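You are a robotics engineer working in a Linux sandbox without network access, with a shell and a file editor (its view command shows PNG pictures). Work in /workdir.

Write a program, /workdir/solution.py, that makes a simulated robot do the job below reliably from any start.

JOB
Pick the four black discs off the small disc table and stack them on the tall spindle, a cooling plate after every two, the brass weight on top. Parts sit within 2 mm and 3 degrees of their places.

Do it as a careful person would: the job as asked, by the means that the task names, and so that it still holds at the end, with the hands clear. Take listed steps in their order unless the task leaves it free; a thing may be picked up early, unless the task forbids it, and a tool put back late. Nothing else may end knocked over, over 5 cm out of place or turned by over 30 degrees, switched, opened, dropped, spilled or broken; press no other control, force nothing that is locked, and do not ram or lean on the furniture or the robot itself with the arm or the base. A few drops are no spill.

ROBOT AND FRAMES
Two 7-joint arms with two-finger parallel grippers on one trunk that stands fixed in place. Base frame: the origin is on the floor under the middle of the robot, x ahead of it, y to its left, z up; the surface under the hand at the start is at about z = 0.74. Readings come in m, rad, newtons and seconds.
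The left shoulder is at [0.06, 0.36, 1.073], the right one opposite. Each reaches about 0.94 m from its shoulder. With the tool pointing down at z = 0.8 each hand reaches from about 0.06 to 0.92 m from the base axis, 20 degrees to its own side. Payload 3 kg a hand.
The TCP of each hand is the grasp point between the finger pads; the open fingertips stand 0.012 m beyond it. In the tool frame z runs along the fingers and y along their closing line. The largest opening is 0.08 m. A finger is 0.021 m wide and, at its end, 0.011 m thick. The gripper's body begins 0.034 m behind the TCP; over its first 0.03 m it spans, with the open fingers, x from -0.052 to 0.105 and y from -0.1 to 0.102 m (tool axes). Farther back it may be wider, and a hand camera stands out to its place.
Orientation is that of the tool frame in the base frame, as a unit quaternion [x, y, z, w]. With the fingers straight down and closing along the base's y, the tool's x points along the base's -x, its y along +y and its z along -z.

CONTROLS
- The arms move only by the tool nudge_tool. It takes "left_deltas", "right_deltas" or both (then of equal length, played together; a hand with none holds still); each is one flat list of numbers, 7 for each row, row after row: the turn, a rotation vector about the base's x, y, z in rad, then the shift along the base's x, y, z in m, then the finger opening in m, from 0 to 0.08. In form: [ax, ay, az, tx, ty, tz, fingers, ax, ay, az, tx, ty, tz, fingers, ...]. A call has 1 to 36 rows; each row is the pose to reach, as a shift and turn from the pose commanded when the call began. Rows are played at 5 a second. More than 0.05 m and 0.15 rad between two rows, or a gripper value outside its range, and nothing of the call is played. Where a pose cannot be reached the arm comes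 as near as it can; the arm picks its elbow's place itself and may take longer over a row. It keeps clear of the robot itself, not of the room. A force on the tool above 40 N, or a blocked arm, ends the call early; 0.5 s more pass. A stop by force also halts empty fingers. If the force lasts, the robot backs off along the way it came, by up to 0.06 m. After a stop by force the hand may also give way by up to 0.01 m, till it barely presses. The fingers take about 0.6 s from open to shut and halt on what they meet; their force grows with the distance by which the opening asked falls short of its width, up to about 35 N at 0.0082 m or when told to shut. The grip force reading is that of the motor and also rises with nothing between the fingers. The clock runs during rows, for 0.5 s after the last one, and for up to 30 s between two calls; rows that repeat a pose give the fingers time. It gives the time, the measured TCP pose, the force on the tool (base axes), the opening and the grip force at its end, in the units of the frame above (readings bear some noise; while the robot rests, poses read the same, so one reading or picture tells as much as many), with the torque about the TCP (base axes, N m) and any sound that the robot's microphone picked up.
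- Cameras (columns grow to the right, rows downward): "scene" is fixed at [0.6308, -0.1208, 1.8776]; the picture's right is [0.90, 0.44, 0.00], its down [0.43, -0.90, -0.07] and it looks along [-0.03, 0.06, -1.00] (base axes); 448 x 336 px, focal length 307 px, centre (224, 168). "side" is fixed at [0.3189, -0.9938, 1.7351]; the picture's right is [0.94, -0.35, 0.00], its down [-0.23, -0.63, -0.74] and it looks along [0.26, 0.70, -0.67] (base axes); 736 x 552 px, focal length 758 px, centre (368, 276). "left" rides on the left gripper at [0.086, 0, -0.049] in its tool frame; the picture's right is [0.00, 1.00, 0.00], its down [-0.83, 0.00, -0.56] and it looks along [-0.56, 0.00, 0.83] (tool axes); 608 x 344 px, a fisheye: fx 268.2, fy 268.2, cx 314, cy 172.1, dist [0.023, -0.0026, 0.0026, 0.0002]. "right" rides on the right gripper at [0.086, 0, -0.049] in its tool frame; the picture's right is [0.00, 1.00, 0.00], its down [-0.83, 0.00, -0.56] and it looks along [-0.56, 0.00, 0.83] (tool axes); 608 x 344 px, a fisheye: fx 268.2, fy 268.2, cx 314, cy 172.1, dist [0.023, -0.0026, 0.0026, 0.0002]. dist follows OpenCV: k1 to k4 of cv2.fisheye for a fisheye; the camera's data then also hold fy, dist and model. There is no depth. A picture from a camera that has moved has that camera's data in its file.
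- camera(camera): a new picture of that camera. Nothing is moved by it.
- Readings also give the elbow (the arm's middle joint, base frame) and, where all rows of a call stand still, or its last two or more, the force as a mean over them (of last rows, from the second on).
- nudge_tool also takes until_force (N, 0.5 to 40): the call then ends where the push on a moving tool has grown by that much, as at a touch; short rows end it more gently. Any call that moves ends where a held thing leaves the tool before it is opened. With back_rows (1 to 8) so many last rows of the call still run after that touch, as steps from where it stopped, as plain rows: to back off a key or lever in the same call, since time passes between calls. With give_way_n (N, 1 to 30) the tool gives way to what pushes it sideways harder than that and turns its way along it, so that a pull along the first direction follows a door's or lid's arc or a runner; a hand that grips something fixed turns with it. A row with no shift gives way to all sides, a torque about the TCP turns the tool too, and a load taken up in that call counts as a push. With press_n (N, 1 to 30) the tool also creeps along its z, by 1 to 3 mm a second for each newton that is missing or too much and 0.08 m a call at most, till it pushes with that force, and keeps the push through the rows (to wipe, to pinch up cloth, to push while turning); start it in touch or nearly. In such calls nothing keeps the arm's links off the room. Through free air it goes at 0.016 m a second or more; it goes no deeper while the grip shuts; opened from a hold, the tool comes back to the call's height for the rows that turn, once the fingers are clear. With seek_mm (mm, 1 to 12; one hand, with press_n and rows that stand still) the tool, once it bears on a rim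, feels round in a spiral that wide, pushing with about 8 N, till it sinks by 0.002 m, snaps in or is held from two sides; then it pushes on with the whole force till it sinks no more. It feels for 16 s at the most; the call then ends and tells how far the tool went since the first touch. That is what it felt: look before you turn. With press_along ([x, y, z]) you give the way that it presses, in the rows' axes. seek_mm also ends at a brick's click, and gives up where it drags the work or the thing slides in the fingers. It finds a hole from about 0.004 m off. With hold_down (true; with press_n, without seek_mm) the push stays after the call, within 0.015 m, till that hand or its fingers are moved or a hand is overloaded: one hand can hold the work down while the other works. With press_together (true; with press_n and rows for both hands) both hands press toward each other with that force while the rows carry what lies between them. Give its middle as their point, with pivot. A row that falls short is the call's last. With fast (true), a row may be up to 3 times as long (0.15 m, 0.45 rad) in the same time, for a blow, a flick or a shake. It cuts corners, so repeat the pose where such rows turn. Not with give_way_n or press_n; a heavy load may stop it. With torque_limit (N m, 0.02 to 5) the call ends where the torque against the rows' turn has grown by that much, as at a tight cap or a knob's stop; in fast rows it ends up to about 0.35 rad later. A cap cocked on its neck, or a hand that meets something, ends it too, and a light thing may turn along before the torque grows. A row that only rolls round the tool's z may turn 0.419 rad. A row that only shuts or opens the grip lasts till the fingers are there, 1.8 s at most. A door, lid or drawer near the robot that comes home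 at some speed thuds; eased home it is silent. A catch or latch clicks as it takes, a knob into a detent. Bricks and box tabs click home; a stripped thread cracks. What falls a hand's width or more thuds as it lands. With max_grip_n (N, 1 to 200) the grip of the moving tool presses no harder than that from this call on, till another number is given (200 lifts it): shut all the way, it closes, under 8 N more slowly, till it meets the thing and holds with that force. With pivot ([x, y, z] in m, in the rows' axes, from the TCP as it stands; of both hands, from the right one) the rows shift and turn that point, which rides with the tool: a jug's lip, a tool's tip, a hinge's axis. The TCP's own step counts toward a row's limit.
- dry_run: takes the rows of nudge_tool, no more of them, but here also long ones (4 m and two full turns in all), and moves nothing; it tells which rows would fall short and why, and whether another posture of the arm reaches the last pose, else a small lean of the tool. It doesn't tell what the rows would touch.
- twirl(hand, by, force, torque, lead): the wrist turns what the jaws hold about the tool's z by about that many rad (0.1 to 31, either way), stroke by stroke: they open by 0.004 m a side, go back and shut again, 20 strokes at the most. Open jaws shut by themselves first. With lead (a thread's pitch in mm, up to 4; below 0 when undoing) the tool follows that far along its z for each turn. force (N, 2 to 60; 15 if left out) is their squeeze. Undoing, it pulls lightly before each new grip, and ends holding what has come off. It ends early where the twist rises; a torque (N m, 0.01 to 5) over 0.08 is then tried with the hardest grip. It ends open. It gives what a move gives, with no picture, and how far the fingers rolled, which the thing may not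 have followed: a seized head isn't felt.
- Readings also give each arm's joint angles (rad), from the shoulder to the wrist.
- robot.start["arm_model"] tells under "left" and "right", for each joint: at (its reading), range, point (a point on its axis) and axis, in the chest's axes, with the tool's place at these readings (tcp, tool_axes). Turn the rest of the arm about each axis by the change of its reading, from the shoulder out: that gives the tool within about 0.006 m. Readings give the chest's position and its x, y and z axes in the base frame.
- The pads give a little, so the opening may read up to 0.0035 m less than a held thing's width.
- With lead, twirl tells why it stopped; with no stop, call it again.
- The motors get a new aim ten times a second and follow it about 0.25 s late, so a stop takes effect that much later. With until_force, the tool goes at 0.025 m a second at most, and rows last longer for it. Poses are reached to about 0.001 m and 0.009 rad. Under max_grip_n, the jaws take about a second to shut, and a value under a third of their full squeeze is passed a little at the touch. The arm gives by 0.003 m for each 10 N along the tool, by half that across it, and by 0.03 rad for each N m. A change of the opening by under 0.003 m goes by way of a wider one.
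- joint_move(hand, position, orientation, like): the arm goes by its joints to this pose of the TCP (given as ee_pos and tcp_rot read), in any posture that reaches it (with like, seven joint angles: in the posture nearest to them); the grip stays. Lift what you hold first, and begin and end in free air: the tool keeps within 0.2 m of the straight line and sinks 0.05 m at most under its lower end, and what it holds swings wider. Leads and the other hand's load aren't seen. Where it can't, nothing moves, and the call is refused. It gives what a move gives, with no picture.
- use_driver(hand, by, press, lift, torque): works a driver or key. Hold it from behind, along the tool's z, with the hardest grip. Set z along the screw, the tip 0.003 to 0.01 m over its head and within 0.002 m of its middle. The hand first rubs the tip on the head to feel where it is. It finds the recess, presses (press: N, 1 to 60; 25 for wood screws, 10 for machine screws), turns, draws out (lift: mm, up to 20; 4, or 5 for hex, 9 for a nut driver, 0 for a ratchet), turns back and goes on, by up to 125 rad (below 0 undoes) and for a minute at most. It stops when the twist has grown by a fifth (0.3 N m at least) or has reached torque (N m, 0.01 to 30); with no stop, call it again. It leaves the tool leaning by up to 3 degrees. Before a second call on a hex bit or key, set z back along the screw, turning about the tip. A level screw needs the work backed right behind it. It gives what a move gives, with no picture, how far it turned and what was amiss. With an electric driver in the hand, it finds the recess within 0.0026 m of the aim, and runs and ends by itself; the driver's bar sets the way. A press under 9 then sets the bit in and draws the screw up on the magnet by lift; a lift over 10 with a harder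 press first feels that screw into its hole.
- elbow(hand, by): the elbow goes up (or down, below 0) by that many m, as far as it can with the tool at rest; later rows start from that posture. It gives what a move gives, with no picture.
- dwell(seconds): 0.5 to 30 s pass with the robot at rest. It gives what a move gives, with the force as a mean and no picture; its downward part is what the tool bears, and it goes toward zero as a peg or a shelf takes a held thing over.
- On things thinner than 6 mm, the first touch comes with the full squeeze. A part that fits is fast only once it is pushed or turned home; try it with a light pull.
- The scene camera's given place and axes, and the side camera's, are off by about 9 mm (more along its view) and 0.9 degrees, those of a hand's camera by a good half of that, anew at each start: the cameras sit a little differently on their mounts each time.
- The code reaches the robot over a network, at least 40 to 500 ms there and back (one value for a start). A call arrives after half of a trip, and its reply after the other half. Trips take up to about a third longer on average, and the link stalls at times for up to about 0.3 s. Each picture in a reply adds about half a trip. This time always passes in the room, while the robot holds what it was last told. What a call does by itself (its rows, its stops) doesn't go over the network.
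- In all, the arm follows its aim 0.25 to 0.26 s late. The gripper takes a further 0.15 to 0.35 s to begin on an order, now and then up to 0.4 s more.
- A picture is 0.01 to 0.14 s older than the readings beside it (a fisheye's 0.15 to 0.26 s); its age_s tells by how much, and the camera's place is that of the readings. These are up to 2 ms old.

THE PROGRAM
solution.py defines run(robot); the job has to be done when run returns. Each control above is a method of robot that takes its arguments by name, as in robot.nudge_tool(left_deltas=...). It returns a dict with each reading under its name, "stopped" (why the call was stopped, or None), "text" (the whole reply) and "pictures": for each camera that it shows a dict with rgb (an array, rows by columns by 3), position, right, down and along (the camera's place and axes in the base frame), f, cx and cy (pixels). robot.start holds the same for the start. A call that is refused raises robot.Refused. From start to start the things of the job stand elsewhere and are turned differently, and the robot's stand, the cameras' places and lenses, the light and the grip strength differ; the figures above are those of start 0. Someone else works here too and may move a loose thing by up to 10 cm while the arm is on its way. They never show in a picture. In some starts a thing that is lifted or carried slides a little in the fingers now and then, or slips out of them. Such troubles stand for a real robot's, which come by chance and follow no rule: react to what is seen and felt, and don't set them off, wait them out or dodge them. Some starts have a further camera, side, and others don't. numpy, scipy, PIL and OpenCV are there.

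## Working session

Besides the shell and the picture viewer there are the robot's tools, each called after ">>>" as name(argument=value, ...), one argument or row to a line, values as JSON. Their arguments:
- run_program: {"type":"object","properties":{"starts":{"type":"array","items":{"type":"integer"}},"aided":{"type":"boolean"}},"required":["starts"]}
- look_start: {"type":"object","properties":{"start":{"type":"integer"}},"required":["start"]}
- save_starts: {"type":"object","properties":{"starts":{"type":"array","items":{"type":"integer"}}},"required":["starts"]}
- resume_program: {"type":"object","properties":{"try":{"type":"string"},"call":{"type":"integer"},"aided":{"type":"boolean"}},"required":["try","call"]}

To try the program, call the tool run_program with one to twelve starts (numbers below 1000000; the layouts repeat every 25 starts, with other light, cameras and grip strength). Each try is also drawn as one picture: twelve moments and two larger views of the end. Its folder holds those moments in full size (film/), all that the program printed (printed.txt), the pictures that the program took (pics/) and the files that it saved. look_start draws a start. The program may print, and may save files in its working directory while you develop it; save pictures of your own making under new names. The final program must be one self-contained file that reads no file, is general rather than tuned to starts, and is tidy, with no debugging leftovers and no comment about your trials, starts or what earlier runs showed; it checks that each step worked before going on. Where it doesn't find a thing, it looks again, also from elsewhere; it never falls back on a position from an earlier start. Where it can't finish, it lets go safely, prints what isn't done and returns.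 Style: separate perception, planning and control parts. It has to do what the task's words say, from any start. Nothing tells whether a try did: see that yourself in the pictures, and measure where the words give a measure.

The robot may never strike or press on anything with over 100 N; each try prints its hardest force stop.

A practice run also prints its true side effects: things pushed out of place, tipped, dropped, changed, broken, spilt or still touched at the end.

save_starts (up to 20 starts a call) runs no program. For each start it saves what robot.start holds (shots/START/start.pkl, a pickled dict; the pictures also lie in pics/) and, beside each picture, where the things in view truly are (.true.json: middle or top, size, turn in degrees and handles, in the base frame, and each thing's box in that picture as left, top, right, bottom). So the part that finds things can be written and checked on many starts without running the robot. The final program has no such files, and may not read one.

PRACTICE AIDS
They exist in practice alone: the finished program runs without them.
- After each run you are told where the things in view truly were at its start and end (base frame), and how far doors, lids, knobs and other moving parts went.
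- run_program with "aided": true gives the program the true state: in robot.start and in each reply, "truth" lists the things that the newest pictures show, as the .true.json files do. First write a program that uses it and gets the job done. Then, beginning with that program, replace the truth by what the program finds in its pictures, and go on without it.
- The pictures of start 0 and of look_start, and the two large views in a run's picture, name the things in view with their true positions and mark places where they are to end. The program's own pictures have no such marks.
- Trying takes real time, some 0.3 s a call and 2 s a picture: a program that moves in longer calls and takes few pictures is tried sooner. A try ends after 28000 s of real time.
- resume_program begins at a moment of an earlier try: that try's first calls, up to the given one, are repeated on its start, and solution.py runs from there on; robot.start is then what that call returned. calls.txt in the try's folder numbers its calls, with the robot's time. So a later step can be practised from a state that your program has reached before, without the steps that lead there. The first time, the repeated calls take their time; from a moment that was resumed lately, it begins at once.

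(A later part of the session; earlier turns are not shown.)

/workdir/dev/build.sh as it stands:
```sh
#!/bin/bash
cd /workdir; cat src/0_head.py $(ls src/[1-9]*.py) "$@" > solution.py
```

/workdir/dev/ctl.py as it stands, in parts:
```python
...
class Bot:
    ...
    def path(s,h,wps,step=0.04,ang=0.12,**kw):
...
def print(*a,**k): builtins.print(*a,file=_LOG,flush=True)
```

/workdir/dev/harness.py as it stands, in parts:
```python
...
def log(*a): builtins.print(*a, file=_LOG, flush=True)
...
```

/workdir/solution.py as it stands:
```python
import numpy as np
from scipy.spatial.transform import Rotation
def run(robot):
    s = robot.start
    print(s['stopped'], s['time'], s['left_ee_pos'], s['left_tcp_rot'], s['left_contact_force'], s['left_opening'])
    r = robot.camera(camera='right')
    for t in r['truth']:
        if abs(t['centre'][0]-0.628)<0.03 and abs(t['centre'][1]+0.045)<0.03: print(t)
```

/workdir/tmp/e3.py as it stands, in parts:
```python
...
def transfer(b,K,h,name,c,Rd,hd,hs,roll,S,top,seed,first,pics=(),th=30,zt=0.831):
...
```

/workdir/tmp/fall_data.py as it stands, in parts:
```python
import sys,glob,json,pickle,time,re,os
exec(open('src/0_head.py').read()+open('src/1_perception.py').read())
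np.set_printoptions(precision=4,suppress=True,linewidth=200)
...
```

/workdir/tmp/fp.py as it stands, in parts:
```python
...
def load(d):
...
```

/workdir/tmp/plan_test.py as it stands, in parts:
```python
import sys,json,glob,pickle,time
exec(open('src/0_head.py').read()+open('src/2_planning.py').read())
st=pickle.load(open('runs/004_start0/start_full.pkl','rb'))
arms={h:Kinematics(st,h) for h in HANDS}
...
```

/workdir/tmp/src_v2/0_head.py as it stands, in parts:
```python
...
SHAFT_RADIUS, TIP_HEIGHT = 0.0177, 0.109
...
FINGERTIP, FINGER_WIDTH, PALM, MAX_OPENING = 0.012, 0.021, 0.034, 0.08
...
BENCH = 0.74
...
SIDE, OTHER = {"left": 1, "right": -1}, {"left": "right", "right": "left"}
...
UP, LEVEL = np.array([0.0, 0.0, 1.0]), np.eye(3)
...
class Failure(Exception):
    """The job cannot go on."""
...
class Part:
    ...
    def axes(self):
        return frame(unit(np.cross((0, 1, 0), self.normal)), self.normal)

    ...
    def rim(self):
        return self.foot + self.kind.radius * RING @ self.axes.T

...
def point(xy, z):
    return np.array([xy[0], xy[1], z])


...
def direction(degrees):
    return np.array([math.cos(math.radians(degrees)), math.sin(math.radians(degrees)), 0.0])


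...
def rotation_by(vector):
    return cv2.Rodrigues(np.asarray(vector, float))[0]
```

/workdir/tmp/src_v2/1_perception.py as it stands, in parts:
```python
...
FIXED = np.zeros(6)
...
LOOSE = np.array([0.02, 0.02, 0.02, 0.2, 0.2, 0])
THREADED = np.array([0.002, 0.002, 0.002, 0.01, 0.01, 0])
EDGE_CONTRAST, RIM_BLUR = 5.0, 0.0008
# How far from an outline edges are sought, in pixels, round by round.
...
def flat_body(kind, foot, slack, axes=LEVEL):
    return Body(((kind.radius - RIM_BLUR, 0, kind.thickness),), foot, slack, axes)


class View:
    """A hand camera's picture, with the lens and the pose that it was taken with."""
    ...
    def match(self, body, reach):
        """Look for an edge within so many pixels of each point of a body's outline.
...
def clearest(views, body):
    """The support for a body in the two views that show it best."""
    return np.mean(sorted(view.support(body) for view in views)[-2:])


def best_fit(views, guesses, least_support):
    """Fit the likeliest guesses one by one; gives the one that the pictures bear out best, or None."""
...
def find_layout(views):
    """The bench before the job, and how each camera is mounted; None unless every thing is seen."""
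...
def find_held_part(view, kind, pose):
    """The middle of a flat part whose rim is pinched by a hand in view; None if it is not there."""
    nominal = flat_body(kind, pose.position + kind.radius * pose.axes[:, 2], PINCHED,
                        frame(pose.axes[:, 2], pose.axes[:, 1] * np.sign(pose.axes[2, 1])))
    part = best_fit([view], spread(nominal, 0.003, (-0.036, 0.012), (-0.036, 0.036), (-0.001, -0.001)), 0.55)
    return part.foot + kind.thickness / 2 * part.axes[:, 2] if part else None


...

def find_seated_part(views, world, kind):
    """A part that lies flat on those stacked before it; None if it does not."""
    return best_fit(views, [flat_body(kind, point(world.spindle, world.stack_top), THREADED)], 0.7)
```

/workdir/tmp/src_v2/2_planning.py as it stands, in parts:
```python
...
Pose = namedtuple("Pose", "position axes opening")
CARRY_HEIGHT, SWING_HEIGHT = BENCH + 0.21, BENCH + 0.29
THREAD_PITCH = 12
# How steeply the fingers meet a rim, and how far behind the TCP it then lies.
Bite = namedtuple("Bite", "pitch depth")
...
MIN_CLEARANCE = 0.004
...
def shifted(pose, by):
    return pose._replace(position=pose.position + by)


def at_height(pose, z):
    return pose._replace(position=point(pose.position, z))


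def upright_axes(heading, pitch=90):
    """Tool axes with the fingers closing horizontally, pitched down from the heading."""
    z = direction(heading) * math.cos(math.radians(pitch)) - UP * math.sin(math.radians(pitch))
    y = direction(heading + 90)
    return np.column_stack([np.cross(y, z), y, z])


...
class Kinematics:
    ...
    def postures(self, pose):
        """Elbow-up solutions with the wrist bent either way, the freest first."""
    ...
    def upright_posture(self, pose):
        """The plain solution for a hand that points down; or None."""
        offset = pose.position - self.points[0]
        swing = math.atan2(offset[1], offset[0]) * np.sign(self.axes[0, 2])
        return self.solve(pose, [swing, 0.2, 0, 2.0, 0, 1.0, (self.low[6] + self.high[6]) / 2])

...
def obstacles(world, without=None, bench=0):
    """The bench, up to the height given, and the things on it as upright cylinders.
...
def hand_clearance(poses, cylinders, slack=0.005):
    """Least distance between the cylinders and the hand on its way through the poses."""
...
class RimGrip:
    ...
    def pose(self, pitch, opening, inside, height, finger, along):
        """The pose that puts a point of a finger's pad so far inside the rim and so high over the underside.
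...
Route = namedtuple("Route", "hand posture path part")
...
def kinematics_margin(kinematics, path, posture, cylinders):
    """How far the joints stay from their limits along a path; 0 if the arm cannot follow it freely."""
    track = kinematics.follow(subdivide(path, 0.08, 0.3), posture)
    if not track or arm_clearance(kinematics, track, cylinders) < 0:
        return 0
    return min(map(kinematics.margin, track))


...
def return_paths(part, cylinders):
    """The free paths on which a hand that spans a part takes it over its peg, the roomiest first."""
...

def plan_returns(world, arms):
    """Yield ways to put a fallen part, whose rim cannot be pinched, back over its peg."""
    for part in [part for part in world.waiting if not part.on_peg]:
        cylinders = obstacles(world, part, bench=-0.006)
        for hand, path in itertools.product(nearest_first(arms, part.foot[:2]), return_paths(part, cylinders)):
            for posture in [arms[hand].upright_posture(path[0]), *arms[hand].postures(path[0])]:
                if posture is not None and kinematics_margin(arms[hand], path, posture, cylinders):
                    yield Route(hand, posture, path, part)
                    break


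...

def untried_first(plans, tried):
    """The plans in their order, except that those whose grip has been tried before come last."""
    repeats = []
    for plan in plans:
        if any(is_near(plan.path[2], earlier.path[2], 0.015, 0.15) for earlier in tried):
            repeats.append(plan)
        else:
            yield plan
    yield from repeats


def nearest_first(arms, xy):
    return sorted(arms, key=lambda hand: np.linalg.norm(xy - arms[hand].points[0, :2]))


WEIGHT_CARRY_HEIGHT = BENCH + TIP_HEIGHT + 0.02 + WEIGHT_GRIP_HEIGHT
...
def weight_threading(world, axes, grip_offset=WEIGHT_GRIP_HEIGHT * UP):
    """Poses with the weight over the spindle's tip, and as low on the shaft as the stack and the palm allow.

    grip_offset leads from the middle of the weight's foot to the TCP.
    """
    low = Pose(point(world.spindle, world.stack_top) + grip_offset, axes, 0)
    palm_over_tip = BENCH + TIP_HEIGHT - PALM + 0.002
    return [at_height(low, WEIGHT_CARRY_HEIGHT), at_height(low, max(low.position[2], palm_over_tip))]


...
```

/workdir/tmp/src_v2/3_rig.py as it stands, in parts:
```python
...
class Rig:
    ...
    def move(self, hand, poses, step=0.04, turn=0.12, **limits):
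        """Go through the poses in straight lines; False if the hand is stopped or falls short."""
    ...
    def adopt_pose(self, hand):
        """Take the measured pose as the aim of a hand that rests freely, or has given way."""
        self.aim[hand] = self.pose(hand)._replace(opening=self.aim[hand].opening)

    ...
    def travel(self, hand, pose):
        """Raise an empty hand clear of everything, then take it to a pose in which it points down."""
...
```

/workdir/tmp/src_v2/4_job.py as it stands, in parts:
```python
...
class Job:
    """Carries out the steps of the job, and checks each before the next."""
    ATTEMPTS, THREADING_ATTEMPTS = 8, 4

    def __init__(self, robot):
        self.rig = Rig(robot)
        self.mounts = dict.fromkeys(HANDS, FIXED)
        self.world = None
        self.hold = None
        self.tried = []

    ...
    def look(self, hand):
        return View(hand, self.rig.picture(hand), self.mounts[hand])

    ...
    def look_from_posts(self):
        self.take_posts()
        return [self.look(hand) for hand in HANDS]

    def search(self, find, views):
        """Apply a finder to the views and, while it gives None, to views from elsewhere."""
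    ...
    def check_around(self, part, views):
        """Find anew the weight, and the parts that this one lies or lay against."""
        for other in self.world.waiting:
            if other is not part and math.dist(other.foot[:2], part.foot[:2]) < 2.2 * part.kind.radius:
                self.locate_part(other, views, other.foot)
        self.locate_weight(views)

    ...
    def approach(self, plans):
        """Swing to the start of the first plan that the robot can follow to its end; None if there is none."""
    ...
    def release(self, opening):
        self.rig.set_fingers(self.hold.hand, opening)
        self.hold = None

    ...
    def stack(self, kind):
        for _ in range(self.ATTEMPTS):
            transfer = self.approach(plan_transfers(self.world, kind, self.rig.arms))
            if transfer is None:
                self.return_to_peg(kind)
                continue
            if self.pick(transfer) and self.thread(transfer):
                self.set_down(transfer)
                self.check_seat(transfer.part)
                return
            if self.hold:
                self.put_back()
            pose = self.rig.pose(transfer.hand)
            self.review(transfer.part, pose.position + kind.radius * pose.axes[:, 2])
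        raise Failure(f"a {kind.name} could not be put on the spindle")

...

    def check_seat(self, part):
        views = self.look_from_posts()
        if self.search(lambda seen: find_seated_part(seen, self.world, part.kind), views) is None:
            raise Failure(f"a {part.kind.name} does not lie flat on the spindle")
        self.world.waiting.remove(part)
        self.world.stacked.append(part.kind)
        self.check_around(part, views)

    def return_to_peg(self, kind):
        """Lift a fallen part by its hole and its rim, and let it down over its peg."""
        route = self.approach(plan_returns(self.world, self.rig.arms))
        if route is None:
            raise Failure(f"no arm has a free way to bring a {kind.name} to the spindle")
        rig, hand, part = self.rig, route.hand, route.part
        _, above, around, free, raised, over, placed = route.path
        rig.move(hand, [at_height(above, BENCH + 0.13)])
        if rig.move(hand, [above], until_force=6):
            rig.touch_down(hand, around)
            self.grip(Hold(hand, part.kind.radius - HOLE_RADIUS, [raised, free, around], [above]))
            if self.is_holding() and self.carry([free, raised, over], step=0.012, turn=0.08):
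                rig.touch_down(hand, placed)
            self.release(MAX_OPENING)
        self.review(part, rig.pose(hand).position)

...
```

>>> resume_program(
  try="039_start101",
  call=28,
  aided=true,
)

```text
start 101: the program ran to its end; ended at 56 s after 1 calls; force stops 0; side effects: single is still touched; picture: runs/046_start101/film.png
truly, at the start (base frame, m): black disc middle [0.629, 0.384, 0.813], turned -90.0 degrees; black disc middle [0.629, 0.177, 0.813], turned -90.0 degrees; small cooling plate middle [0.836, -0.03, 0.813], turned -90.0 degrees; black disc middle [0.836, 0.384, 0.813], turned -90.0 degrees; black disc middle [0.836, 0.177, 0.813], turned -90.0 degrees; small cooling plate middle [0.836, -0.24, 0.813], turned -90.0 degrees; brass ring weight middle [0.745, -0.177, 0.757], turned 58.0 degrees
truly, at the end (base frame, m): black disc middle [0.629, 0.384, 0.813], turned -90.0 degrees; black disc middle [0.628, -0.044, 0.827], turned -105.0 degrees; small cooling plate middle [0.836, -0.03, 0.813], turned -90.0 degrees; black disc middle [0.836, 0.384, 0.813], turned -90.0 degrees; black disc middle [0.836, 0.177, 0.813], turned -90.0 degrees; small cooling plate middle [0.836, -0.24, 0.813], turned -90.0 degrees; brass ring weight middle [0.745, -0.177, 0.757], turned 58.0 degrees
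None 55.7 [0.572, -0.0675, 0.8404] [0.438, 0.64, 0.519, 0.36] [4.7, 0.4, 1.2] 0.0012
{'name': 'black disc', 'centre': [0.628, -0.044, 0.828], 'size': [0.175, 0.175, 0.002], 'yaw': -105.0, 'tilt': 12, 'foot_top_z': [0.802, 0.853]}
```

>>> resume_program(
  try="039_start101",
  call=31,
  aided=true,
)

```text
start 101: the program ran to its end; ended at 63 s after 1 calls; force stops 0; side effects: single is still touched; picture: runs/047_start101/film.png
truly, at the start (base frame, m): black disc middle [0.629, 0.384, 0.813], turned -90.0 degrees; black disc middle [0.629, 0.177, 0.813], turned -90.0 degrees; small cooling plate middle [0.836, -0.03, 0.813], turned -90.0 degrees; black disc middle [0.836, 0.384, 0.813], turned -90.0 degrees; black disc middle [0.836, 0.177, 0.813], turned -90.0 degrees; small cooling plate middle [0.836, -0.24, 0.813], turned -90.0 degrees; brass ring weight middle [0.745, -0.177, 0.757], turned 58.0 degrees
truly, at the end (base frame, m): black disc middle [0.629, 0.384, 0.813], turned -90.0 degrees; black disc middle [0.628, -0.045, 0.778], turned -105.0 degrees; small cooling plate middle [0.836, -0.03, 0.813], turned -90.0 degrees; black disc middle [0.836, 0.384, 0.813], turned -90.0 degrees; black disc middle [0.836, 0.177, 0.813], turned -90.0 degrees; small cooling plate middle [0.836, -0.24, 0.813], turned -90.0 degrees; brass ring weight middle [0.745, -0.177, 0.757], turned 58.0 degrees
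None 61.8 [0.5439, -0.0772, 0.778] [0.542, 0.786, 0.246, 0.169] [1.5, 0.1, 1.3] 0.0243
{'name': 'black disc', 'centre': [0.628, -0.045, 0.778], 'size': [0.175, 0.175, 0.002], 'yaw': -105.0, 'tilt': 4, 'foot_top_z': [0.769, 0.788]}
```

>>> resume_program(
  try="039_start101",
  call=32,
  aided=true,
)

```text
start 101: the program ran to its end; ended at 65 s after 1 calls; force stops 0; side effects: none; picture: runs/048_start101/film.png
truly, at the start (base frame, m): black disc middle [0.629, 0.384, 0.813], turned -90.0 degrees; black disc middle [0.629, 0.177, 0.813], turned -90.0 degrees; small cooling plate middle [0.836, -0.03, 0.813], turned -90.0 degrees; black disc middle [0.836, 0.384, 0.813], turned -90.0 degrees; black disc middle [0.836, 0.177, 0.813], turned -90.0 degrees; small cooling plate middle [0.836, -0.24, 0.813], turned -90.0 degrees; brass ring weight middle [0.745, -0.177, 0.757], turned 58.0 degrees
truly, at the end (base frame, m): black disc middle [0.629, 0.384, 0.813], turned -90.0 degrees; black disc middle [0.628, -0.045, 0.775], turned -106.0 degrees; small cooling plate middle [0.836, -0.03, 0.813], turned -90.0 degrees; black disc middle [0.836, 0.384, 0.813], turned -90.0 degrees; black disc middle [0.836, 0.177, 0.813], turned -90.0 degrees; small cooling plate middle [0.836, -0.24, 0.813], turned -90.0 degrees; brass ring weight middle [0.745, -0.177, 0.757], turned 58.0 degrees
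None 64.1 [0.5184, -0.0861, 1.0236] [0.537, 0.778, 0.269, 0.187] [1.4, 0.2, 0.3] 0.0242
{'name': 'black disc', 'centre': [0.628, -0.045, 0.775], 'size': [0.175, 0.175, 0.002], 'yaw': -106.0, 'tilt': 0, 'foot_top_z': [0.774, 0.776]}
```

```bash
cd /workdir && cp tmp/clean_v2.py solution.py && ls dev tmp | head -100 && cat runs/039_start101/pics/043_left.json | head -50
```

```text
dev:
balk.py
build.sh
ctl.py
drop.py
geo.py
harness.py
kin.py
lean.py
lg.sh
lifts.py
mk.sh
show.sh
slides.py
spy_run.py
sum.py
unused.py

tmp:
a.py
b.py
cal_013_start0.pkl
cal_019_start1.pkl
cal_019_start2.pkl
cal_019_start3.pkl
cal_019_start4.pkl
cal_019_start7.pkl
cal_019_start8.pkl
cal_020_start10.pkl
cal_020_start5.pkl
cal_020_start6.pkl
cal_020_start9.pkl
card.png
cfg.py
clean_v2.py
cs.pkl
e1.py
e2.py
e3.py
e4.py
e5.py
e6.py
e7.py
e8.py
e9.py
f1.py
f2.py
f2sum.py
fall_data.py
fallback_v1.py
fp.py
keep.py
lay.py
mc.py
mcw.py
o1
o2
p1.py
p10.py
p11.py
p2.py
p3.py
p4.py
p5.py
p6.py
p7.py
p8.py
p9.py
pa.txt
pb.txt
plan_test.py
pt.py
s.png
src_v1
src_v2
t1.py
t2.py
t3.py
t4.py
t5.py
t6.py
t7.py
t8.py
t9.py
v101.png
v101b.png
z.png
{"position": [0.5609, 0.3384, 1.1798], "right": [0.9844, 0.1757, 0.0009], "down": [0.1223, -0.6888, 0.7146], "along": [0.1261, -0.7033, -0.6996], "f": 268.2, "cx": 314.0, "cy": 172.1, "fy": 268.2, "dist": [0.023, -0.0026, 0.0026, 0.0002], "model": "fisheye", "age_s": 0.175}
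```

```bash
cd /workdir && cat > tmp/j101.py <<'EOF'
import sys, json, glob
sys.path.insert(0,'/workdir')
from solution import *
from PIL import Image
np.set_printoptions(precision=4, suppress=True)
d='runs/039_start101/pics/'
def V(n,m=None):
    j=json.load(open(d+n+'.json')); j['rgb']=np.array(Image.open(d+n+'.png').convert('RGB'))
    h=n.split('_')[1]
    return View(h,j,FIXED if m is None else m[h])
views=[V(n) for n in '002_left 004_left 007_left 009_left 011_right 014_right 017_right 019_right'.split()]
w,m=find_layout(views)
print(w.spindle)
for names in (['043_left','044_right'],['047_left','049_left','052_left','054_left','057_right','059_right','062_right','064_right']):
    vs=[V(n,m) for n in names]
    g=[flat_body(DISC,point(w.spindle,z),LOOSE,rotation_by(math.radians(t)*direction(a))) for z in np.arange(0.815,0.84,0.004) for t in range(10,45,3) for a in range(0,360,8)]
    b=best_fit(vs,g,0.3)
    n=b.axes[:,2]
    print(b.foot, 'tilt',math.degrees(math.acos(n[2])),'high side az',math.degrees(math.atan2(-n[1],-n[0])), clearest(vs,b))
v=V('036_right',m)
g=[flat_body(DISC,point(w.spindle+(x,y),z),np.array([.001,.001,.01,.1,.1,0]),rotation_by(math.radians(t)*direction(a))) for x in (-.002,) for y in (0,) for z in np.arange(0.825,0.845,0.002) for t in range(6,20,2) for a in range(80,140,8)]
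b=best_fit([v],g,0.3); n=b.axes[:,2]
print(b.foot, 'tilt',math.degrees(math.acos(n[2])),'high side az',math.degrees(math.atan2(-n[1],-n[0])), clearest([v],b))
EOF
OMP_NUM_THREADS=1 python3 tmp/j101.py; python3 -c "
from PIL import Image
a=Image.open('/workdir/runs/039_start101/film/05_65s.png'); print(a.size)
"
```

```text
[ 0.6286 -0.0445]
[ 0.6258 -0.0457  0.8252] tilt 34.512438371368226 high side az 18.78121939710994 0.9236111111111112
[ 0.6264 -0.0468  0.8255] tilt 33.943176463021715 high side az 19.535394731801365 0.9305555555555556
[ 0.6269 -0.0447  0.8325] tilt 11.214598541938033 high side az -156.37054849835573 0.8472222222222222
(640, 400)
```

```bash
cd /workdir && python3 - <<'EOF'
import re
def sub(path, old, new):
    s=open(path).read(); assert s.count(old)==1,(path,old,s.count(old)); open(path,'w').write(s.replace(old,new))
sub('src/1_perception.py', '''def find_seated_part(views, world, kind):
    """A part that lies flat on those stacked before it; None if it does not."""
    return best_fit(views, [flat_body(kind, point(world.spindle, world.stack_top), THREADED)], 0.7)
''', '''def find_threaded_part(views, world, part):
    """A part as it lies on the stack or hangs askew on the shaft; None if it is not seen there."""
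    guesses = [flat_body(part.kind, point(world.spindle, world.stack_top), SEATED)]
    for tilt in range(10, 46, 6):
        for azimuth, z in itertools.product(np.linspace(0, 360, tilt, endpoint=False),
                                            np.arange(BENCH + TIP_HEIGHT - 0.01, world.stack_top + 0.015, -0.006)):
            axes = rotation_by(math.radians(tilt) * direction(azimuth))
            guesses.append(flat_body(part.kind, point(world.spindle, z), ASKEW, axes))
    found = best_fit(views, guesses, 0.7)
    return replace(part, foot=found.foot, normal=found.axes[:, 2]) if found else None
''')
sub('src/1_perception.py', '''THREADED = np.array([0.002, 0.002, 0.002, 0.01, 0.01, 0])
''', '''SEATED = np.array([0.002, 0.002, 0.002, 0.01, 0.01, 0])
ASKEW = np.array([0.002, 0.002, 0.01, 0.1, 0.1, 0])
''')
sub('src/2_planning.py', '''def untried_first(''', '''def is_seated(world, part):
    return part.foot[2] < world.stack_top + 0.006 and part.normal[2] > 0.998


def straddling(world, part):
    """Poses in which the open fingers come down on both sides of the shaft, in line with a part's slope."""
    heading = math.degrees(math.atan2(part.normal[1], part.normal[0])) % 180 - 90
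    low = Pose(point(world.spindle, PALM_OVER_TIP), upright_axes(heading), MAX_OPENING)
    return [at_height(low, SWING_HEIGHT), at_height(low, part.rim[:, 2].max() + 2 * FINGERTIP), low]


def untried_first(''')
sub('src/2_planning.py', '''    palm_over_tip = BENCH + TIP_HEIGHT - PALM + 0.002
    return [at_height(low, WEIGHT_CARRY_HEIGHT), at_height(low, max(low.position[2], palm_over_tip))]
''', '''    return [at_height(low, WEIGHT_CARRY_HEIGHT), at_height(low, max(low.position[2], PALM_OVER_TIP))]
''')
sub('src/2_planning.py', '''THREAD_PITCH = 12
''', '''PALM_OVER_TIP = BENCH + TIP_HEIGHT - PALM + 0.002
THREAD_PITCH = 12
''')
sub('src/4_job.py', '''    def check_seat(self, part):
        views = self.look_from_posts()
        if self.search(lambda seen: find_seated_part(seen, self.world, part.kind), views) is None:
            raise Failure(f"a {part.kind.name} does not lie flat on the spindle")
        self.world.waiting.remove(part)
        self.world.stacked.append(part.kind)
        self.check_around(part, views)
''', '''    def seat(self, part):
        """Make sure that a threaded part lies flat on the stack, and count it as stacked."""
        for _ in range(self.THREADING_ATTEMPTS):
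            views = self.look_from_posts()
            found = self.search(lambda seen: find_threaded_part(seen, self.world, part), views)
            if found is None:
                break
            if is_seated(self.world, found):
                self.world.waiting.remove(part)
                self.world.stacked.append(part.kind)
                return self.check_around(part, views)
            self.level(found)
        raise Failure(f"a {part.kind.name} does not lie flat on the spindle")

    def level(self, part):
        """Ease down a part that has caught askew on the shaft."""
        hand = nearest_first(self.rig.arms, self.world.spindle)[0]
        high, above, low = straddling(self.world, part)
        self.rig.travel(hand, high)
        if self.rig.move(hand, [above]):
            self.rig.move(hand, [low], step=0.003, until_force=15)
''')
sub('src/4_job.py', "self.check_seat(transfer.part)", "self.seat(transfer.part)")
EOF
dev/build.sh && python3 dev/unused.py; cat dev/drop.py tmp/cfg.py | head -80
cat > tmp/j101b.py <<'EOF'
import sys, json, glob, time, os
sys.path.insert(0,'/workdir')
from solution import *
from PIL import Image
np.set_printoptions(precision=4, suppress=True)
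d='runs/039_start101/pics/'
def V(n,m=None):
    j=json.load(open(d+n+'.json')); j['rgb']=np.array(Image.open(d+n+'.png').convert('RGB'))
    h=n.split('_')[1]
    return View(h,j,FIXED if m is None else m[h])
views=[V(n) for n in '002_left 004_left 007_left 009_left 011_right 014_right 017_right 019_right'.split()]
w,m=find_layout(views)
for names in (['043_left','044_right'],['047_left','049_left','052_left','054_left','057_right','059_right','062_right','064_right']):
    t=time.time(); f=find_threaded_part([V(n,m) for n in names],w,w.waiting[0]); print(f, time.time()-t)
EOF
OMP_NUM_THREADS=1 python3 tmp/j101b.py
```

```text
unused []
long [] lines 1407 blank runs 0

# ---- forced drops, for practising the recovery ----
_rng = np.random.default_rng()
_pick = Job.pick
def _dropping_pick(self, transfer):
    part = transfer.part
    if getattr(part, 'dropped', False) or len(self.world.stacked) not in DROP_AT: return _pick(self, transfer)
    part.dropped = True
    rig, hand = self.rig, transfer.hand
    above, beside, around = transfer.source.reaching(); free, raised = transfer.source.lifting()
    rig.move(hand, [at_height(above, BENCH + 0.13)]); rig.move(hand, [beside, around], until_force=8); rig.set_fingers(hand, 0)
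    path = subdivide([rig.aim[hand], free, raised], 0.01, 0.1)
    mode = DROP_MODE if isinstance(DROP_MODE, str) else _rng.choice(DROP_MODE)
    if mode == 'lift': path = path[:_rng.integers(5, len(path))]
    elif mode == 'carry':
        a = transfer.target.threading()[0]; path = [free, raised, interpolate(raised, a, 10)[_rng.integers(1, 8)]]
    elif mode == 'beyond':
        f = direction(transfer.source.heading) * _rng.uniform(0.05, 0.09); path = [free, raised, shifted(raised, f), shifted(free, f)]
    log('DROP', mode, path[-1].position)
    rig.move(hand, path, step=0.02, turn=0.11); rig.set_fingers(hand, 0.03); rig.robot.dwell(seconds=1); p = rig.aim[hand]; rig.move(hand, [shifted(p, -0.04 * p.axes[:, 2])]); rig.robot.dwell(seconds=1)
    return False
Job.pick = _dropping_pick
DROP_AT, DROP_MODE = (1, 5), ('lift', 'lift', 'carry')
Part(kind=Kind(name='black disc', radius=0.0875, thickness=0.0017), foot=array([ 0.6267, -0.0451,  0.8262]), normal=array([-0.5403, -0.1782,  0.8224]), peg=array([0.6304, 0.1777])) 1.3434443473815918
Part(kind=Kind(name='black disc', radius=0.0875, thickness=0.0017), foot=array([ 0.6264, -0.0466,  0.8254]), normal=array([-0.5255, -0.1885,  0.8296]), peg=array([0.6304, 0.1777])) 3.9624269008636475
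```

```bash
cd /workdir && cat > dev/hang.py <<'EOF'

# ---- forced hangs, for practising the recovery ----
_rng = np.random.default_rng()
def _hanging_set_down(self, transfer):
    rig, hand, kind = self.rig, transfer.hand, transfer.part.kind
    middle = find_held_part(self.look(OTHER[hand]), kind, rig.pose(hand))
    rig.adopt_pose(hand)
    inside = rig.aim[hand].axes.T @ (middle - rig.aim[hand].position)
    level = transfer.target.pose(0, 0, 0, 0, 1, 0).axes
    az = transfer.target.heading + _rng.uniform(-35, 35); tilt = _rng.uniform(28, 40)
    axes = rotation_by(math.radians(tilt) * direction(az + 90)) @ level
    centre = point(self.world.spindle, 0.831) + 0.002 * direction(az)
    log('HANG', az, tilt)
    up = shifted(rig.aim[hand], 0.03 * UP)
    final = Pose(centre - axes @ inside, axes, 0)
    rig.move(hand, [up, shifted(final, 0.03 * UP)], step=0.01)
    rig.move(hand, [final], until_force=4)
    rig.move(hand, [shifted(rig.aim[hand], -0.003 * UP)], step=0.001, give_way_n=2); rig.adopt_pose(hand)
    self.release(0.03)
    p = rig.aim[hand]; rig.move(hand, [shifted(p, -0.06 * p.axes[:, 2])], step=0.01)
Job.set_down = _hanging_set_down
EOF
python3 - <<'EOF'
p='/workdir/dev/spy_run.py'; s=open(p).read(); print('ok')
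EOF
dev/build.sh dev/harness.py dev/spy_run.py dev/hang.py
```

```text
ok
```

>>> run_program(
  starts=[101,77],
  aided=true,
)

```text
start 101: the program ran to its end; ended at 191 s after 66 calls; force stops 0; side effects: none; picture: runs/049_start101/film.png
truly, at the start (base frame, m): black disc middle [0.629, 0.384, 0.813], turned -90.0 degrees; black disc middle [0.629, 0.177, 0.813], turned -90.0 degrees; small cooling plate middle [0.836, -0.03, 0.813], turned -90.0 degrees; black disc middle [0.836, 0.384, 0.813], turned -90.0 degrees; black disc middle [0.836, 0.177, 0.813], turned -90.0 degrees; small cooling plate middle [0.836, -0.24, 0.813], turned -90.0 degrees; brass ring weight middle [0.745, -0.177, 0.757], turned 58.0 degrees
truly, at the end (base frame, m): black disc middle [0.629, 0.384, 0.813], turned -90.0 degrees; black disc middle [0.628, -0.045, 0.788], turned -109.0 degrees; small cooling plate middle [0.836, -0.03, 0.813], turned -90.0 degrees; black disc middle [0.836, 0.384, 0.813], turned -90.0 degrees; black disc middle [0.836, 0.177, 0.813], turned -90.0 degrees; small cooling plate middle [0.836, -0.24, 0.813], turned -90.0 degrees; brass ring weight middle [0.745, -0.177, 0.757], turned 58.0 degrees
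Stopped: a black disc does not lie flat on the spindle. Not stacked: black disc, black disc, cooling plate, black disc, black disc, cooling plate, brass weight.

start 77: the program ran to its end; ended at 442 s after 199 calls; force stops 1, the hardest at 40 N; side effects: none; picture: runs/049_start77/film.png
truly, at the start (base frame, m): black disc middle [0.529, 0.284, 0.813], turned -90.0 degrees; black disc middle [0.529, 0.077, 0.813], turned -90.0 degrees; small cooling plate middle [0.736, -0.13, 0.813], turned -90.0 degrees; black disc middle [0.736, 0.284, 0.813], turned -90.0 degrees; black disc middle [0.736, 0.077, 0.813], turned -90.0 degrees; small cooling plate middle [0.736, -0.34, 0.813], turned -90.0 degrees; brass ring weight middle [0.462, -0.277, 0.757], turned 68.0 degrees
truly, at the end (base frame, m): black disc middle [0.528, -0.145, 0.776], turned -115.0 degrees; black disc middle [0.528, -0.145, 0.775], turned -106.0 degrees; small cooling plate middle [0.528, -0.145, 0.784], turned -54.0 degrees; black disc middle [0.528, -0.145, 0.781], turned -81.0 degrees; black disc middle [0.528, -0.145, 0.782], turned -113.0 degrees; small cooling plate middle [0.528, -0.145, 0.778], turned -51.0 degrees; brass ring weight middle [0.528, -0.145, 0.803], turned 68.0 degrees
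Done: four discs, two cooling plates and the brass weight are on the spindle.
```

```bash
cd /workdir && cat > dev/hangshow.sh <<'EOF'
#!/bin/bash
awk '/^HANG/{on=1} /^---/{on=0} on' $1/log.txt | grep -v -E '^[0-9]+ (cam|dry|[lr]j )|find_weight|  fit ' | sed -E 's/stopped in |\((left|right) hand\): |; the comm.*//g; s/the force on the tool changed by as much as was asked/touch/; s/array//g; s/ in\([^)]*\)//' | cut -c1-${2:-150}
EOF
chmod +x dev/hangshow.sh; dev/hangshow.sh runs/049_start101; echo; dev/hangshow.sh runs/049_start77 | grep -v -E 'find_held' | awk '/HANG/{n=0} {n++; if(n==1||n>4) print}'
```

```text
HANG -12.537855467984748 35.310378744393795
31 ln t60 (0.588 -0.065 0.884) p29 F(-1 0 -1) o1.2 g27 |black (0.631 -0.043 0.859) t35
32 ln t62 (0.589 -0.064 0.865) p29 F(3 -2 0) o1.2 g27 |black (0.632 -0.043 0.839) t35 STOP row 1 touch
33 ln t63 (0.589 -0.065 0.862) p29 F(3 -2 2) o1.2 g27 |black (0.632 -0.043 0.837) t34
34 ln t65 (0.589 -0.065 0.862) p28 F(-1 -0 -0) o30.3 g0 |black (0.630 -0.045 0.825) t29
35 ln t67 (0.541 -0.087 0.891) p29 F(-1 -0 0) o30.3 g0 |black (0.630 -0.045 0.825) t29
36 ln t74 (0.540 -0.088 1.028) p29 F(0 -1 0) o30.3 g0
   * find_threaded_part (([ 0.6307, -0.0446,  0.8233]), ([0.4891, 0.0279, 0.8718])) 1.7s
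41 rn t87 (0.629 -0.047 0.890) p90 F(1 0 -0) o80.0 g0 |black (0.630 -0.045 0.825) t29
42 rn t93 (0.629 -0.044 0.820) p90 F(-0 0 0) o80.0 g0 |black (0.628 -0.045 0.788) t12
43 rn t94 (0.630 -0.043 0.816) p90 F(0 0 -0) o80.0 g0 |black (0.628 -0.045 0.788) t12
44 rn t104 (0.630 -0.045 1.031) p90 F(0 1 -0) o80.0 g0
   * find_threaded_part (([ 0.6294, -0.0461,  0.7847]), ([0.2115, 0.0363, 0.9767])) 1.6s
49 rn t119 (0.629 -0.042 0.826) p90 F(-0 1 -1) o80.0 g0 |black (0.628 -0.045 0.788) t12
50 rn t121 (0.628 -0.044 0.817) p90 F(0 -0 -1) o80.0 g0 |black (0.628 -0.045 0.788) t12
51 rn t130 (0.628 -0.042 1.032) p90 F(1 -0 -1) o80.0 g0
   * find_threaded_part (([ 0.6297, -0.046 ,  0.7855]), ([0.2089, 0.0363, 0.9773])) 2.5s
56 rn t147 (0.630 -0.044 0.830) p90 F(-0 -0 1) o80.0 g0 |black (0.628 -0.045 0.788) t12
57 rn t149 (0.629 -0.045 0.817) p90 F(0 -0 -0) o80.0 g0 |black (0.628 -0.045 0.788) t12
58 rn t158 (0.628 -0.044 1.029) p90 F(1 -0 -0) o80.0 g0
   * find_threaded_part (([ 0.6289, -0.0457,  0.7848]), ([0.2095, 0.0368, 0.9771])) 1.9s
63 rn t174 (0.629 -0.043 0.827) p90 F(1 -1 0) o80.0 g0 |black (0.628 -0.045 0.788) t12
64 rn t176 (0.628 -0.043 0.816) p90 F(0 -0 0) o80.0 g0 |black (0.628 -0.045 0.788) t12
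65 rn t186 (0.630 -0.047 1.031) p90 F(-1 0 1) o80.0 g0

HANG 14.10630227036765 33.66744837445112
34 ln t54 (0.479 -0.145 0.874) p33 F(-1 1 1) o30.2 g0 |black (0.531 -0.144 0.826) t33
35 ln t56 (0.427 -0.154 0.906) p34 F(-0 0 -0) o30.2 g0 |black (0.531 -0.144 0.826) t33
36 ln t62 (0.429 -0.154 1.028) p34 F(-0 -0 -0) o30.2 g0
   * find_threaded_part (([ 0.5299, -0.1438,  0.8267]), ([0.5364, 0.1187, 0.8356])) 2.5s
41 rn t75 (0.526 -0.143 0.895) p90 F(0 -0 0) o79.9 g0 |black (0.531 -0.144 0.826) t33
42 rn t80 (0.527 -0.142 0.828) p90 F(-0 0 0) o79.9 g0 |black (0.528 -0.145 0.775) t0
43 rn t82 (0.527 -0.143 0.817) p90 F(-0 0 1) o79.9 g0 |black (0.528 -0.145 0.775) t0
44 rn t91 (0.527 -0.143 1.029) p90 F(0 0 -1) o79.9 g0
   * find_threaded_part (([ 0.5281, -0.1457,  0.7721]), ([0.0061, 0.0083, 0.9999])) 1.8s
HANG 26.755539113080353 33.032680732011414
63 ln t128 (0.476 -0.145 0.869) p30 F(-1 0 0) o30.2 g0 |black (0.530 -0.144 0.825) t29
64 ln t130 (0.423 -0.150 0.899) p31 F(1 0 -0) o30.2 g0 |black (0.530 -0.144 0.825) t29
65 ln t136 (0.422 -0.153 1.030) p31 F(1 -0 0) o30.2 g0
   * find_threaded_part (([ 0.5292, -0.1444,  0.8243]), ([0.4933, 0.0838, 0.8658])) 1.5s
70 rn t148 (0.527 -0.144 0.893) p90 F(-1 -0 -0) o79.9 g0 |black (0.530 -0.144 0.825) t29
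71 rn t153 (0.527 -0.143 0.824) p90 F(0 -0 0) o79.9 g0 |black (0.528 -0.145 0.775) t0
72 rn t154 (0.527 -0.144 0.817) p90 F(-1 -1 0) o79.9 g0 |black (0.528 -0.145 0.775) t0
73 rn t163 (0.526 -0.145 1.029) p90 F(0 0 0) o79.9 g0
   * find_threaded_part (([ 0.527 , -0.1446,  0.7762]), ([0.0081, 0.007 , 0.9999])) 1.6s
HANG 106.15193673238139 34.85574541604137
92 rn t199 (0.532 -0.195 0.866) p35 F(1 0 -0) o29.7 g0 |small (0.528 -0.142 0.825) t29
93 rn t200 (0.537 -0.244 0.898) p35 F(-0 -0 0) o29.7 g0 |small (0.528 -0.142 0.825) t29
94 rn t206 (0.538 -0.243 1.028) p35 F(-0 0 1) o29.7 g0
   * find_threaded_part (([ 0.527 , -0.1429,  0.8253]), ([-0.102 ,  0.4643,  0.8798])) 1.6s
99 rn t215 (0.526 -0.141 0.891) p90 F(0 1 0) o79.9 g0 |small (0.528 -0.142 0.825) t29
100 rn t220 (0.526 -0.144 0.820) p90 F(-1 0 0) o79.9 g0 |black (0.528 -0.145 0.775) t0
101 rn t221 (0.524 -0.145 0.816) p90 F(-0 0 0) o79.9 g0 |black (0.528 -0.145 0.775) t0
102 rn t230 (0.525 -0.146 1.031) p90 F(0 0 -0) o79.9 g0
   * find_threaded_part (([ 0.5272, -0.1462,  0.7766]), ([ 0.0017, -0.0021,  1.    ])) 1.4s
HANG -54.01964953644931 37.711685834592274
121 ln t264 (0.507 -0.102 0.882) p37 F(0 -0 0) o29.9 g0 |black (0.530 -0.148 0.830) t35
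122 ln t266 (0.486 -0.058 0.918) p38 F(0 1 -0) o29.9 g0
123 ln t271 (0.485 -0.058 1.029) p38 F(0 -1 0) o29.9 g0
   * find_threaded_part (([ 0.5281, -0.1462,  0.7765]), ([ 0.0059, -0.0009,  1.    ])) 1.4s
HANG -23.81042652285575 29.49740426202233
142 ln t304 (0.470 -0.154 0.869) p24 F(-0 -0 -0) o30.4 g0 |black (0.530 -0.145 0.824) t28
143 ln t306 (0.414 -0.164 0.893) p24 F(-0 0 0) o30.4 g0 |black (0.530 -0.145 0.824) t28
144 ln t312 (0.414 -0.164 1.028) p24 F(0 0 -0) o30.4 g0
   * find_threaded_part (([ 0.529 , -0.1451,  0.8205]), ([ 0.4691, -0.0737,  0.88  ])) 1.3s
149 rn t320 (0.525 -0.143 0.886) p90 F(0 -0 -0) o79.9 g0 |black (0.530 -0.145 0.824) t28
150 rn t325 (0.527 -0.142 0.817) p90 F(-1 1 -0) o79.9 g0 |black (0.528 -0.145 0.775) t0
151 rn t334 (0.527 -0.142 1.029) p90 F(1 1 0) o79.9 g0
   * find_threaded_part (([ 0.5268, -0.1455,  0.7803]), ([ 0.0034, -0.0001,  1.    ])) 1.3s
HANG 69.56362127336666 29.104589687612304
170 rn t364 (0.543 -0.201 0.852) p26 F(0 0 -1) o30.0 g0 |small (0.529 -0.143 0.825) t27
171 rn t366 (0.555 -0.253 0.880) p26 F(-0 1 -0) o30.0 g0 |small (0.529 -0.143 0.825) t27
172 rn t372 (0.555 -0.253 1.030) p26 F(-0 -1 0) o30.0 g0
   * find_threaded_part (([ 0.5271, -0.1421,  0.8244]), ([0.1571, 0.4203, 0.8937])) 1.5s
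177 rn t382 (0.527 -0.142 0.888) p90 F(-0 0 0) o80.0 g0 |small (0.529 -0.143 0.825) t27
178 rn t387 (0.526 -0.144 0.817) p90 F(0 0 -0) o80.0 g0 |black (0.528 -0.145 0.775) t0
179 rn t396 (0.528 -0.144 1.031) p90 F(-0 -0 -0) o80.0 g0
   * find_threaded_part (([ 0.5268, -0.1453,  0.7835]), ([ 0.0029, -0.0062,  1.    ])) 1.8s
```

```bash
cd /workdir && grep -n -B6 -A2 -E 'STOP.*(above|40|blocked)' runs/049_start77/log.txt | cut -c1-230; python3 - <<'EOF'
def sub(path, old, new):
    s=open(path).read(); assert s.count(old)==1,(path,old,s.count(old)); open(path,'w').write(s.replace(old,new))
s=open('src/2_planning.py').read()
a=s.index('def straddling('); b=s.index('def untried_first(')
s=s[:a]+s[b:]
open('src/2_planning.py','w').write(s)
sub('src/2_planning.py','''def plan_returns(world, arms):
    """Yield ways to put a fallen part, whose rim cannot be pinched, back over its peg."""
    for part in [part for part in world.waiting if not part.on_peg]:
        cylinders = obstacles(world, part, bench=-0.006)
        for hand, path in itertools.product(nearest_first(arms, part.foot[:2]), return_paths(part, cylinders)):
            for posture in [arms[hand].upright_posture(path[0]), *arms[hand].postures(path[0])]:
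                if posture is not None and kinematics_margin(arms[hand], path, posture, cylinders):
                    yield Route(hand, posture, path, part)
                    break
''','''def routes_along(paths, part, arms, cylinders):
    """Yield the routes by which the arms can follow these paths to a part, the nearer arm's first."""
    for hand, path in itertools.product(nearest_first(arms, part.foot[:2]), paths):
        for posture in [arms[hand].upright_posture(path[0]), *arms[hand].postures(path[0])]:
            if posture is not None and kinematics_margin(arms[hand], path, posture, cylinders):
                yield Route(hand, posture, path, part)
                break


def plan_returns(world, arms):
    """Yield ways to put a fallen part, whose rim cannot be pinched, back over its peg."""
    for part in [part for part in world.waiting if not part.on_peg]:
        cylinders = obstacles(world, part, bench=-0.006)
        yield from routes_along(return_paths(part, cylinders), part, arms, cylinders)


def plan_levellings(world, part, arms):
    """Yield ways to ease down the high side of a part that hangs askew, the palm passing beside the shaft."""
    cylinders, paths = obstacles(world), []
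    downhill = math.degrees(math.atan2(part.normal[1], part.normal[0]))
    stations = ((0.05, SWING_HEIGHT), (0.05, BENCH + 0.175), (0.08, PALM_OVER_TIP + 0.005),
                (0.08, world.stack_top + part.kind.thickness + FINGERTIP + 0.005))
    for heading in downhill + np.array([0, 12, -12, 24, -24, 36, -36]):
        path = [Pose(point(world.spindle, z) - radius * direction(heading), upright_axes(heading), 0.024)
                for radius, z in stations]
        if hand_clearance(path, cylinders) >= MIN_CLEARANCE:
            paths.append(path)
    return routes_along(paths, part, arms, cylinders)
''')
s=open('src/4_job.py').read()
a=s.index('    def seat(self'); b=s.index('    def return_to_peg(')
s=s[:a]+'''    def seat(self, part):
        """Make sure that a threaded part lies flat on the stack, easing it down if it has caught on the shaft."""
        self.world.waiting.remove(part)
        for _ in range(self.SEATING_ATTEMPTS):
            views = self.look_from_posts()
            found = self.search(lambda seen: find_threaded_part(seen, self.world, part), views)
            if found and is_seated(self.world, found):
                self.world.stacked.append(part.kind)
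                return self.check_around(part, views)
            route = found and self.approach(plan_levellings(self.world, found, self.rig.arms))
            if route is None:
                break
            if self.rig.move(route.hand, route.path[1:2]):
                self.rig.move(route.hand, route.path[2:], step=0.003, until_force=15)
        raise Failure(f"a {part.kind.name} does not lie flat on the spindle")

'''+s[b:]
s=s.replace("ATTEMPTS, THREADING_ATTEMPTS = 8, 4","ATTEMPTS, THREADING_ATTEMPTS, SEATING_ATTEMPTS = 8, 4, 5")
open('src/4_job.py','w').write(s)
EOF
dev/build.sh; python3 dev/unused.py; sed -n 1,40p tmp/plan_test.py
```

```text
183-   * find_weight [ 0.4613 -0.2783  0.74  ] 0.5s
184-127 lj t280 (0.666 0.030 1.029) p52 F(1 -0 1) o29.9 g0
185-128 dry left {}
186---- black disc left [0.7365 0.077  0.812 ] 1 (52, 0.016) 33 9
187-129 ln t281 (0.668 0.030 0.872) p52 F(0 -1 -0) o59.9 g0 |black (0.736 0.077 0.813) t0 in(2 28 97)
188-130 ln t285 (0.692 0.046 0.814) p52 F(0 0 1) o59.9 g0 |black (0.736 0.077 0.813) t0 in(1 42 34)
189:131 ln t288 (0.695 0.044 0.836) p49 F(1 1 14) o21.3 g37 |black (0.742 0.079 0.820) t17 in(4 33 50) STOP stopped in row 1 (left hand): the force on the tool passed its limit at 40 N (the readings are from after the 
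190-132 ln t290 (0.679 0.042 0.943) p3 F(-0 -0 -0) o1.5 g10 |black (0.731 0.079 0.940) t3 in(3 -0 64)
191-133 ln t293 (0.458 -0.153 0.867) p9 F(1 1 -0) o1.5 g9 |black (0.520 -0.141 0.856) t9 in(2 -1 64)
unused []
long [] lines 1413 blank runs 0
import sys,json,glob,pickle,time
exec(open('src/0_head.py').read()+open('src/2_planning.py').read())
st=pickle.load(open('runs/004_start0/start_full.pkl','rb'))
arms={h:Kinematics(st,h) for h in HANDS}
def truth_world(s):
    th={}
    for f in glob.glob(f'shots/{s}/pics/*.true.json'):
        for t in json.load(open(f))['things']: th[(t['name'],tuple(t['centre']))]=t
    D=sorted([np.array(k[1][:2]) for k in th if k[0]=='black disc'],key=tuple); P=sorted([np.array(k[1][:2]) for k in th if 'plate' in k[0]],key=tuple)
    W=[point(k[1],BENCH) for k in th if 'brass' in k[0]][0]
    parts=[Part(DISC,point(d,0.812),peg=d) for d in D]+[Part(PLATE,point(p,0.812),peg=p) for p in P]
    for p,n in zip(parts,'BADCFE'): p.n=n
    return World(D[0]+(-.0005,-.222),np.mean(D,0),D+P,parts,W)
def plan_all(w):
    out=[]
    for kind in ORDER:
        t=next(plan_transfers(w,kind,arms),None)
        if t is None: out.append('NONE'); return out
        pk,pl=t.source.picking(),t.target.placing()
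        tr=arms[t.hand].follow(subdivide(pk+pl,.08,.3),t.posture)
        out.append('%s%s%+d p%d_%d %d>%d c%d/%d m%.1f'%(t.part.n,t.hand[0],t.source.side,t.source.bite.pitch,1e3*t.source.bite.depth,t.source.heading,t.target.heading,1e3*hand_clearance(pk,obstacles(w,t.part)),1e3*hand_clearance(pl,obstacles(w,'stack')),min(map(arms[t.hand].margin,tr))))
        w.waiting.remove(t.part); w.stacked.append(kind)
    p=next(plan_weight_picks(w,arms),None)
    out.append('NONE' if p is None else 'W%s %d c%d %s'%(p.hand[0],np.degrees(np.arctan2(*(-p.reaching[0].axes[1::-1,0]))),1e3*hand_clearance(p.reaching,obstacles(w,'weight'),0),np.round((p.lifting[1].position-p.reaching[-1].position)*1e3)))
    return out
if __name__=='__main__':
  for s in map(int,sys.argv[1:]):
    t0=time.time(); out=plan_all(truth_world(s))
    print(s,'%.0fs'%(time.time()-t0),'|'.join(out),flush=True)
```

```bash
cd /workdir && cat > dev/pinch.py <<'EOF'
import sys,re,glob,collections,numpy as np
R=collections.defaultdict(list)
for d in sys.argv[1:]:
    try: L=open(d+'/log.txt').read().split('\n')
    except: continue
    for i,l in enumerate(L):
        m=re.match(r'--- (black|cooling).*0\.812 *\] (-?1) \((\d+), ([\d.]+)\)',l)
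        if not m: continue
        for k in L[i+3:i+5]:
            f=re.search(r' F\((\S+) (\S+) (\S+)\) o([\d.]+) g(\d+).* t(\d+) in',k)
            if f and int(f[5])>3:
                R[m[1],m[3],m[4]].append((round(np.linalg.norm([float(x) for x in f.groups()[:3]])),int(f[5]),int(f[6]),float(f[4]),'S' if 'STOP' in k else '')); break
for k in sorted(R):
    v=sorted(R[k]); print(k,len(v),'median',v[len(v)//2],'top',v[-5:])
EOF
python3 dev/pinch.py runs/03[3-9]_* runs/04*; sed -n 189,196p runs/049_start77/log.txt
```

```text
('black', '38', '0.02') 101 median (13, 27, 6, 21.2, '') top [(18, 44, 6, 20.0, ''), (18, 44, 10, 17.3, ''), (18, 45, 7, 19.8, ''), (19, 34, 7, 20.1, ''), (22, 44, 6, 20.0, '')]
('black', '45', '0.018') 1 median (12, 26, 6, 26.8, '') top [(12, 26, 6, 26.8, '')]
('black', '52', '0.008') 12 median (13, 34, 8, 22.4, '') top [(14, 35, 8, 24.4, ''), (15, 36, 9, 20.3, ''), (15, 36, 10, 22.2, ''), (15, 40, 9, 23.8, ''), (18, 37, 9, 22.9, '')]
('black', '52', '0.016') 23 median (17, 28, 10, 28.0, '') top [(20, 34, 9, 30.0, ''), (21, 39, 12, 26.5, ''), (21, 43, 10, 24.6, ''), (24, 37, 11, 26.7, ''), (28, 43, 13, 23.6, '')]
('cooling', '38', '0.02') 60 median (13, 34, 7, 20.4, '') top [(17, 44, 8, 19.7, ''), (17, 45, 6, 21.0, ''), (17, 45, 7, 21.2, ''), (18, 44, 9, 20.6, ''), (19, 41, 9, 19.3, '')]
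('cooling', '45', '0.018') 2 median (16, 32, 8, 26.8, '') top [(15, 26, 6, 27.0, ''), (16, 32, 8, 26.8, '')]
('cooling', '52', '0.008') 2 median (10, 27, 5, 26.8, '') top [(8, 23, 5, 28.2, ''), (10, 27, 5, 26.8, '')]
('cooling', '52', '0.016') 6 median (19, 33, 10, 27.5, '') top [(16, 28, 8, 29.8, ''), (17, 25, 9, 30.0, ''), (19, 33, 10, 27.5, ''), (21, 31, 10, 28.8, ''), (24, 39, 11, 26.1, '')]
131 ln t288 (0.695 0.044 0.836) p49 F(1 1 14) o21.3 g37 |black (0.742 0.079 0.820) t17 in(4 33 50) STOP stopped in row 1 (left hand): the force on the tool passed its limit at 40 N (the readings are from after the 
132 ln t290 (0.679 0.042 0.943) p3 F(-0 -0 -0) o1.5 g10 |black (0.731 0.079 0.940) t3 in(3 -0 64)
133 ln t293 (0.458 -0.153 0.867) p9 F(1 1 -0) o1.5 g9 |black (0.520 -0.141 0.856) t9 in(2 -1 64)
134 cam right
     fit [ 0.5212 -0.1421  0.8552] support 0.92/0.55
   * find_held_part [ 0.5213 -0.142   0.8556] 0.3s
135 ln t294 (0.462 -0.155 0.870) p6 F(-0 -0 -1) o1.5 g9 |black (0.525 -0.142 0.864) t6 in(3 1 64)
136 ln t297 (0.466 -0.155 0.838) p11 F(3 -1 -1) o1.5 g10 |black (0.528 -0.145 0.826) t11 in(1 0 64) STOP stopped in row 1 (left hand): the force on the tool changed by as much as was asked; the commanded pose now li
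```

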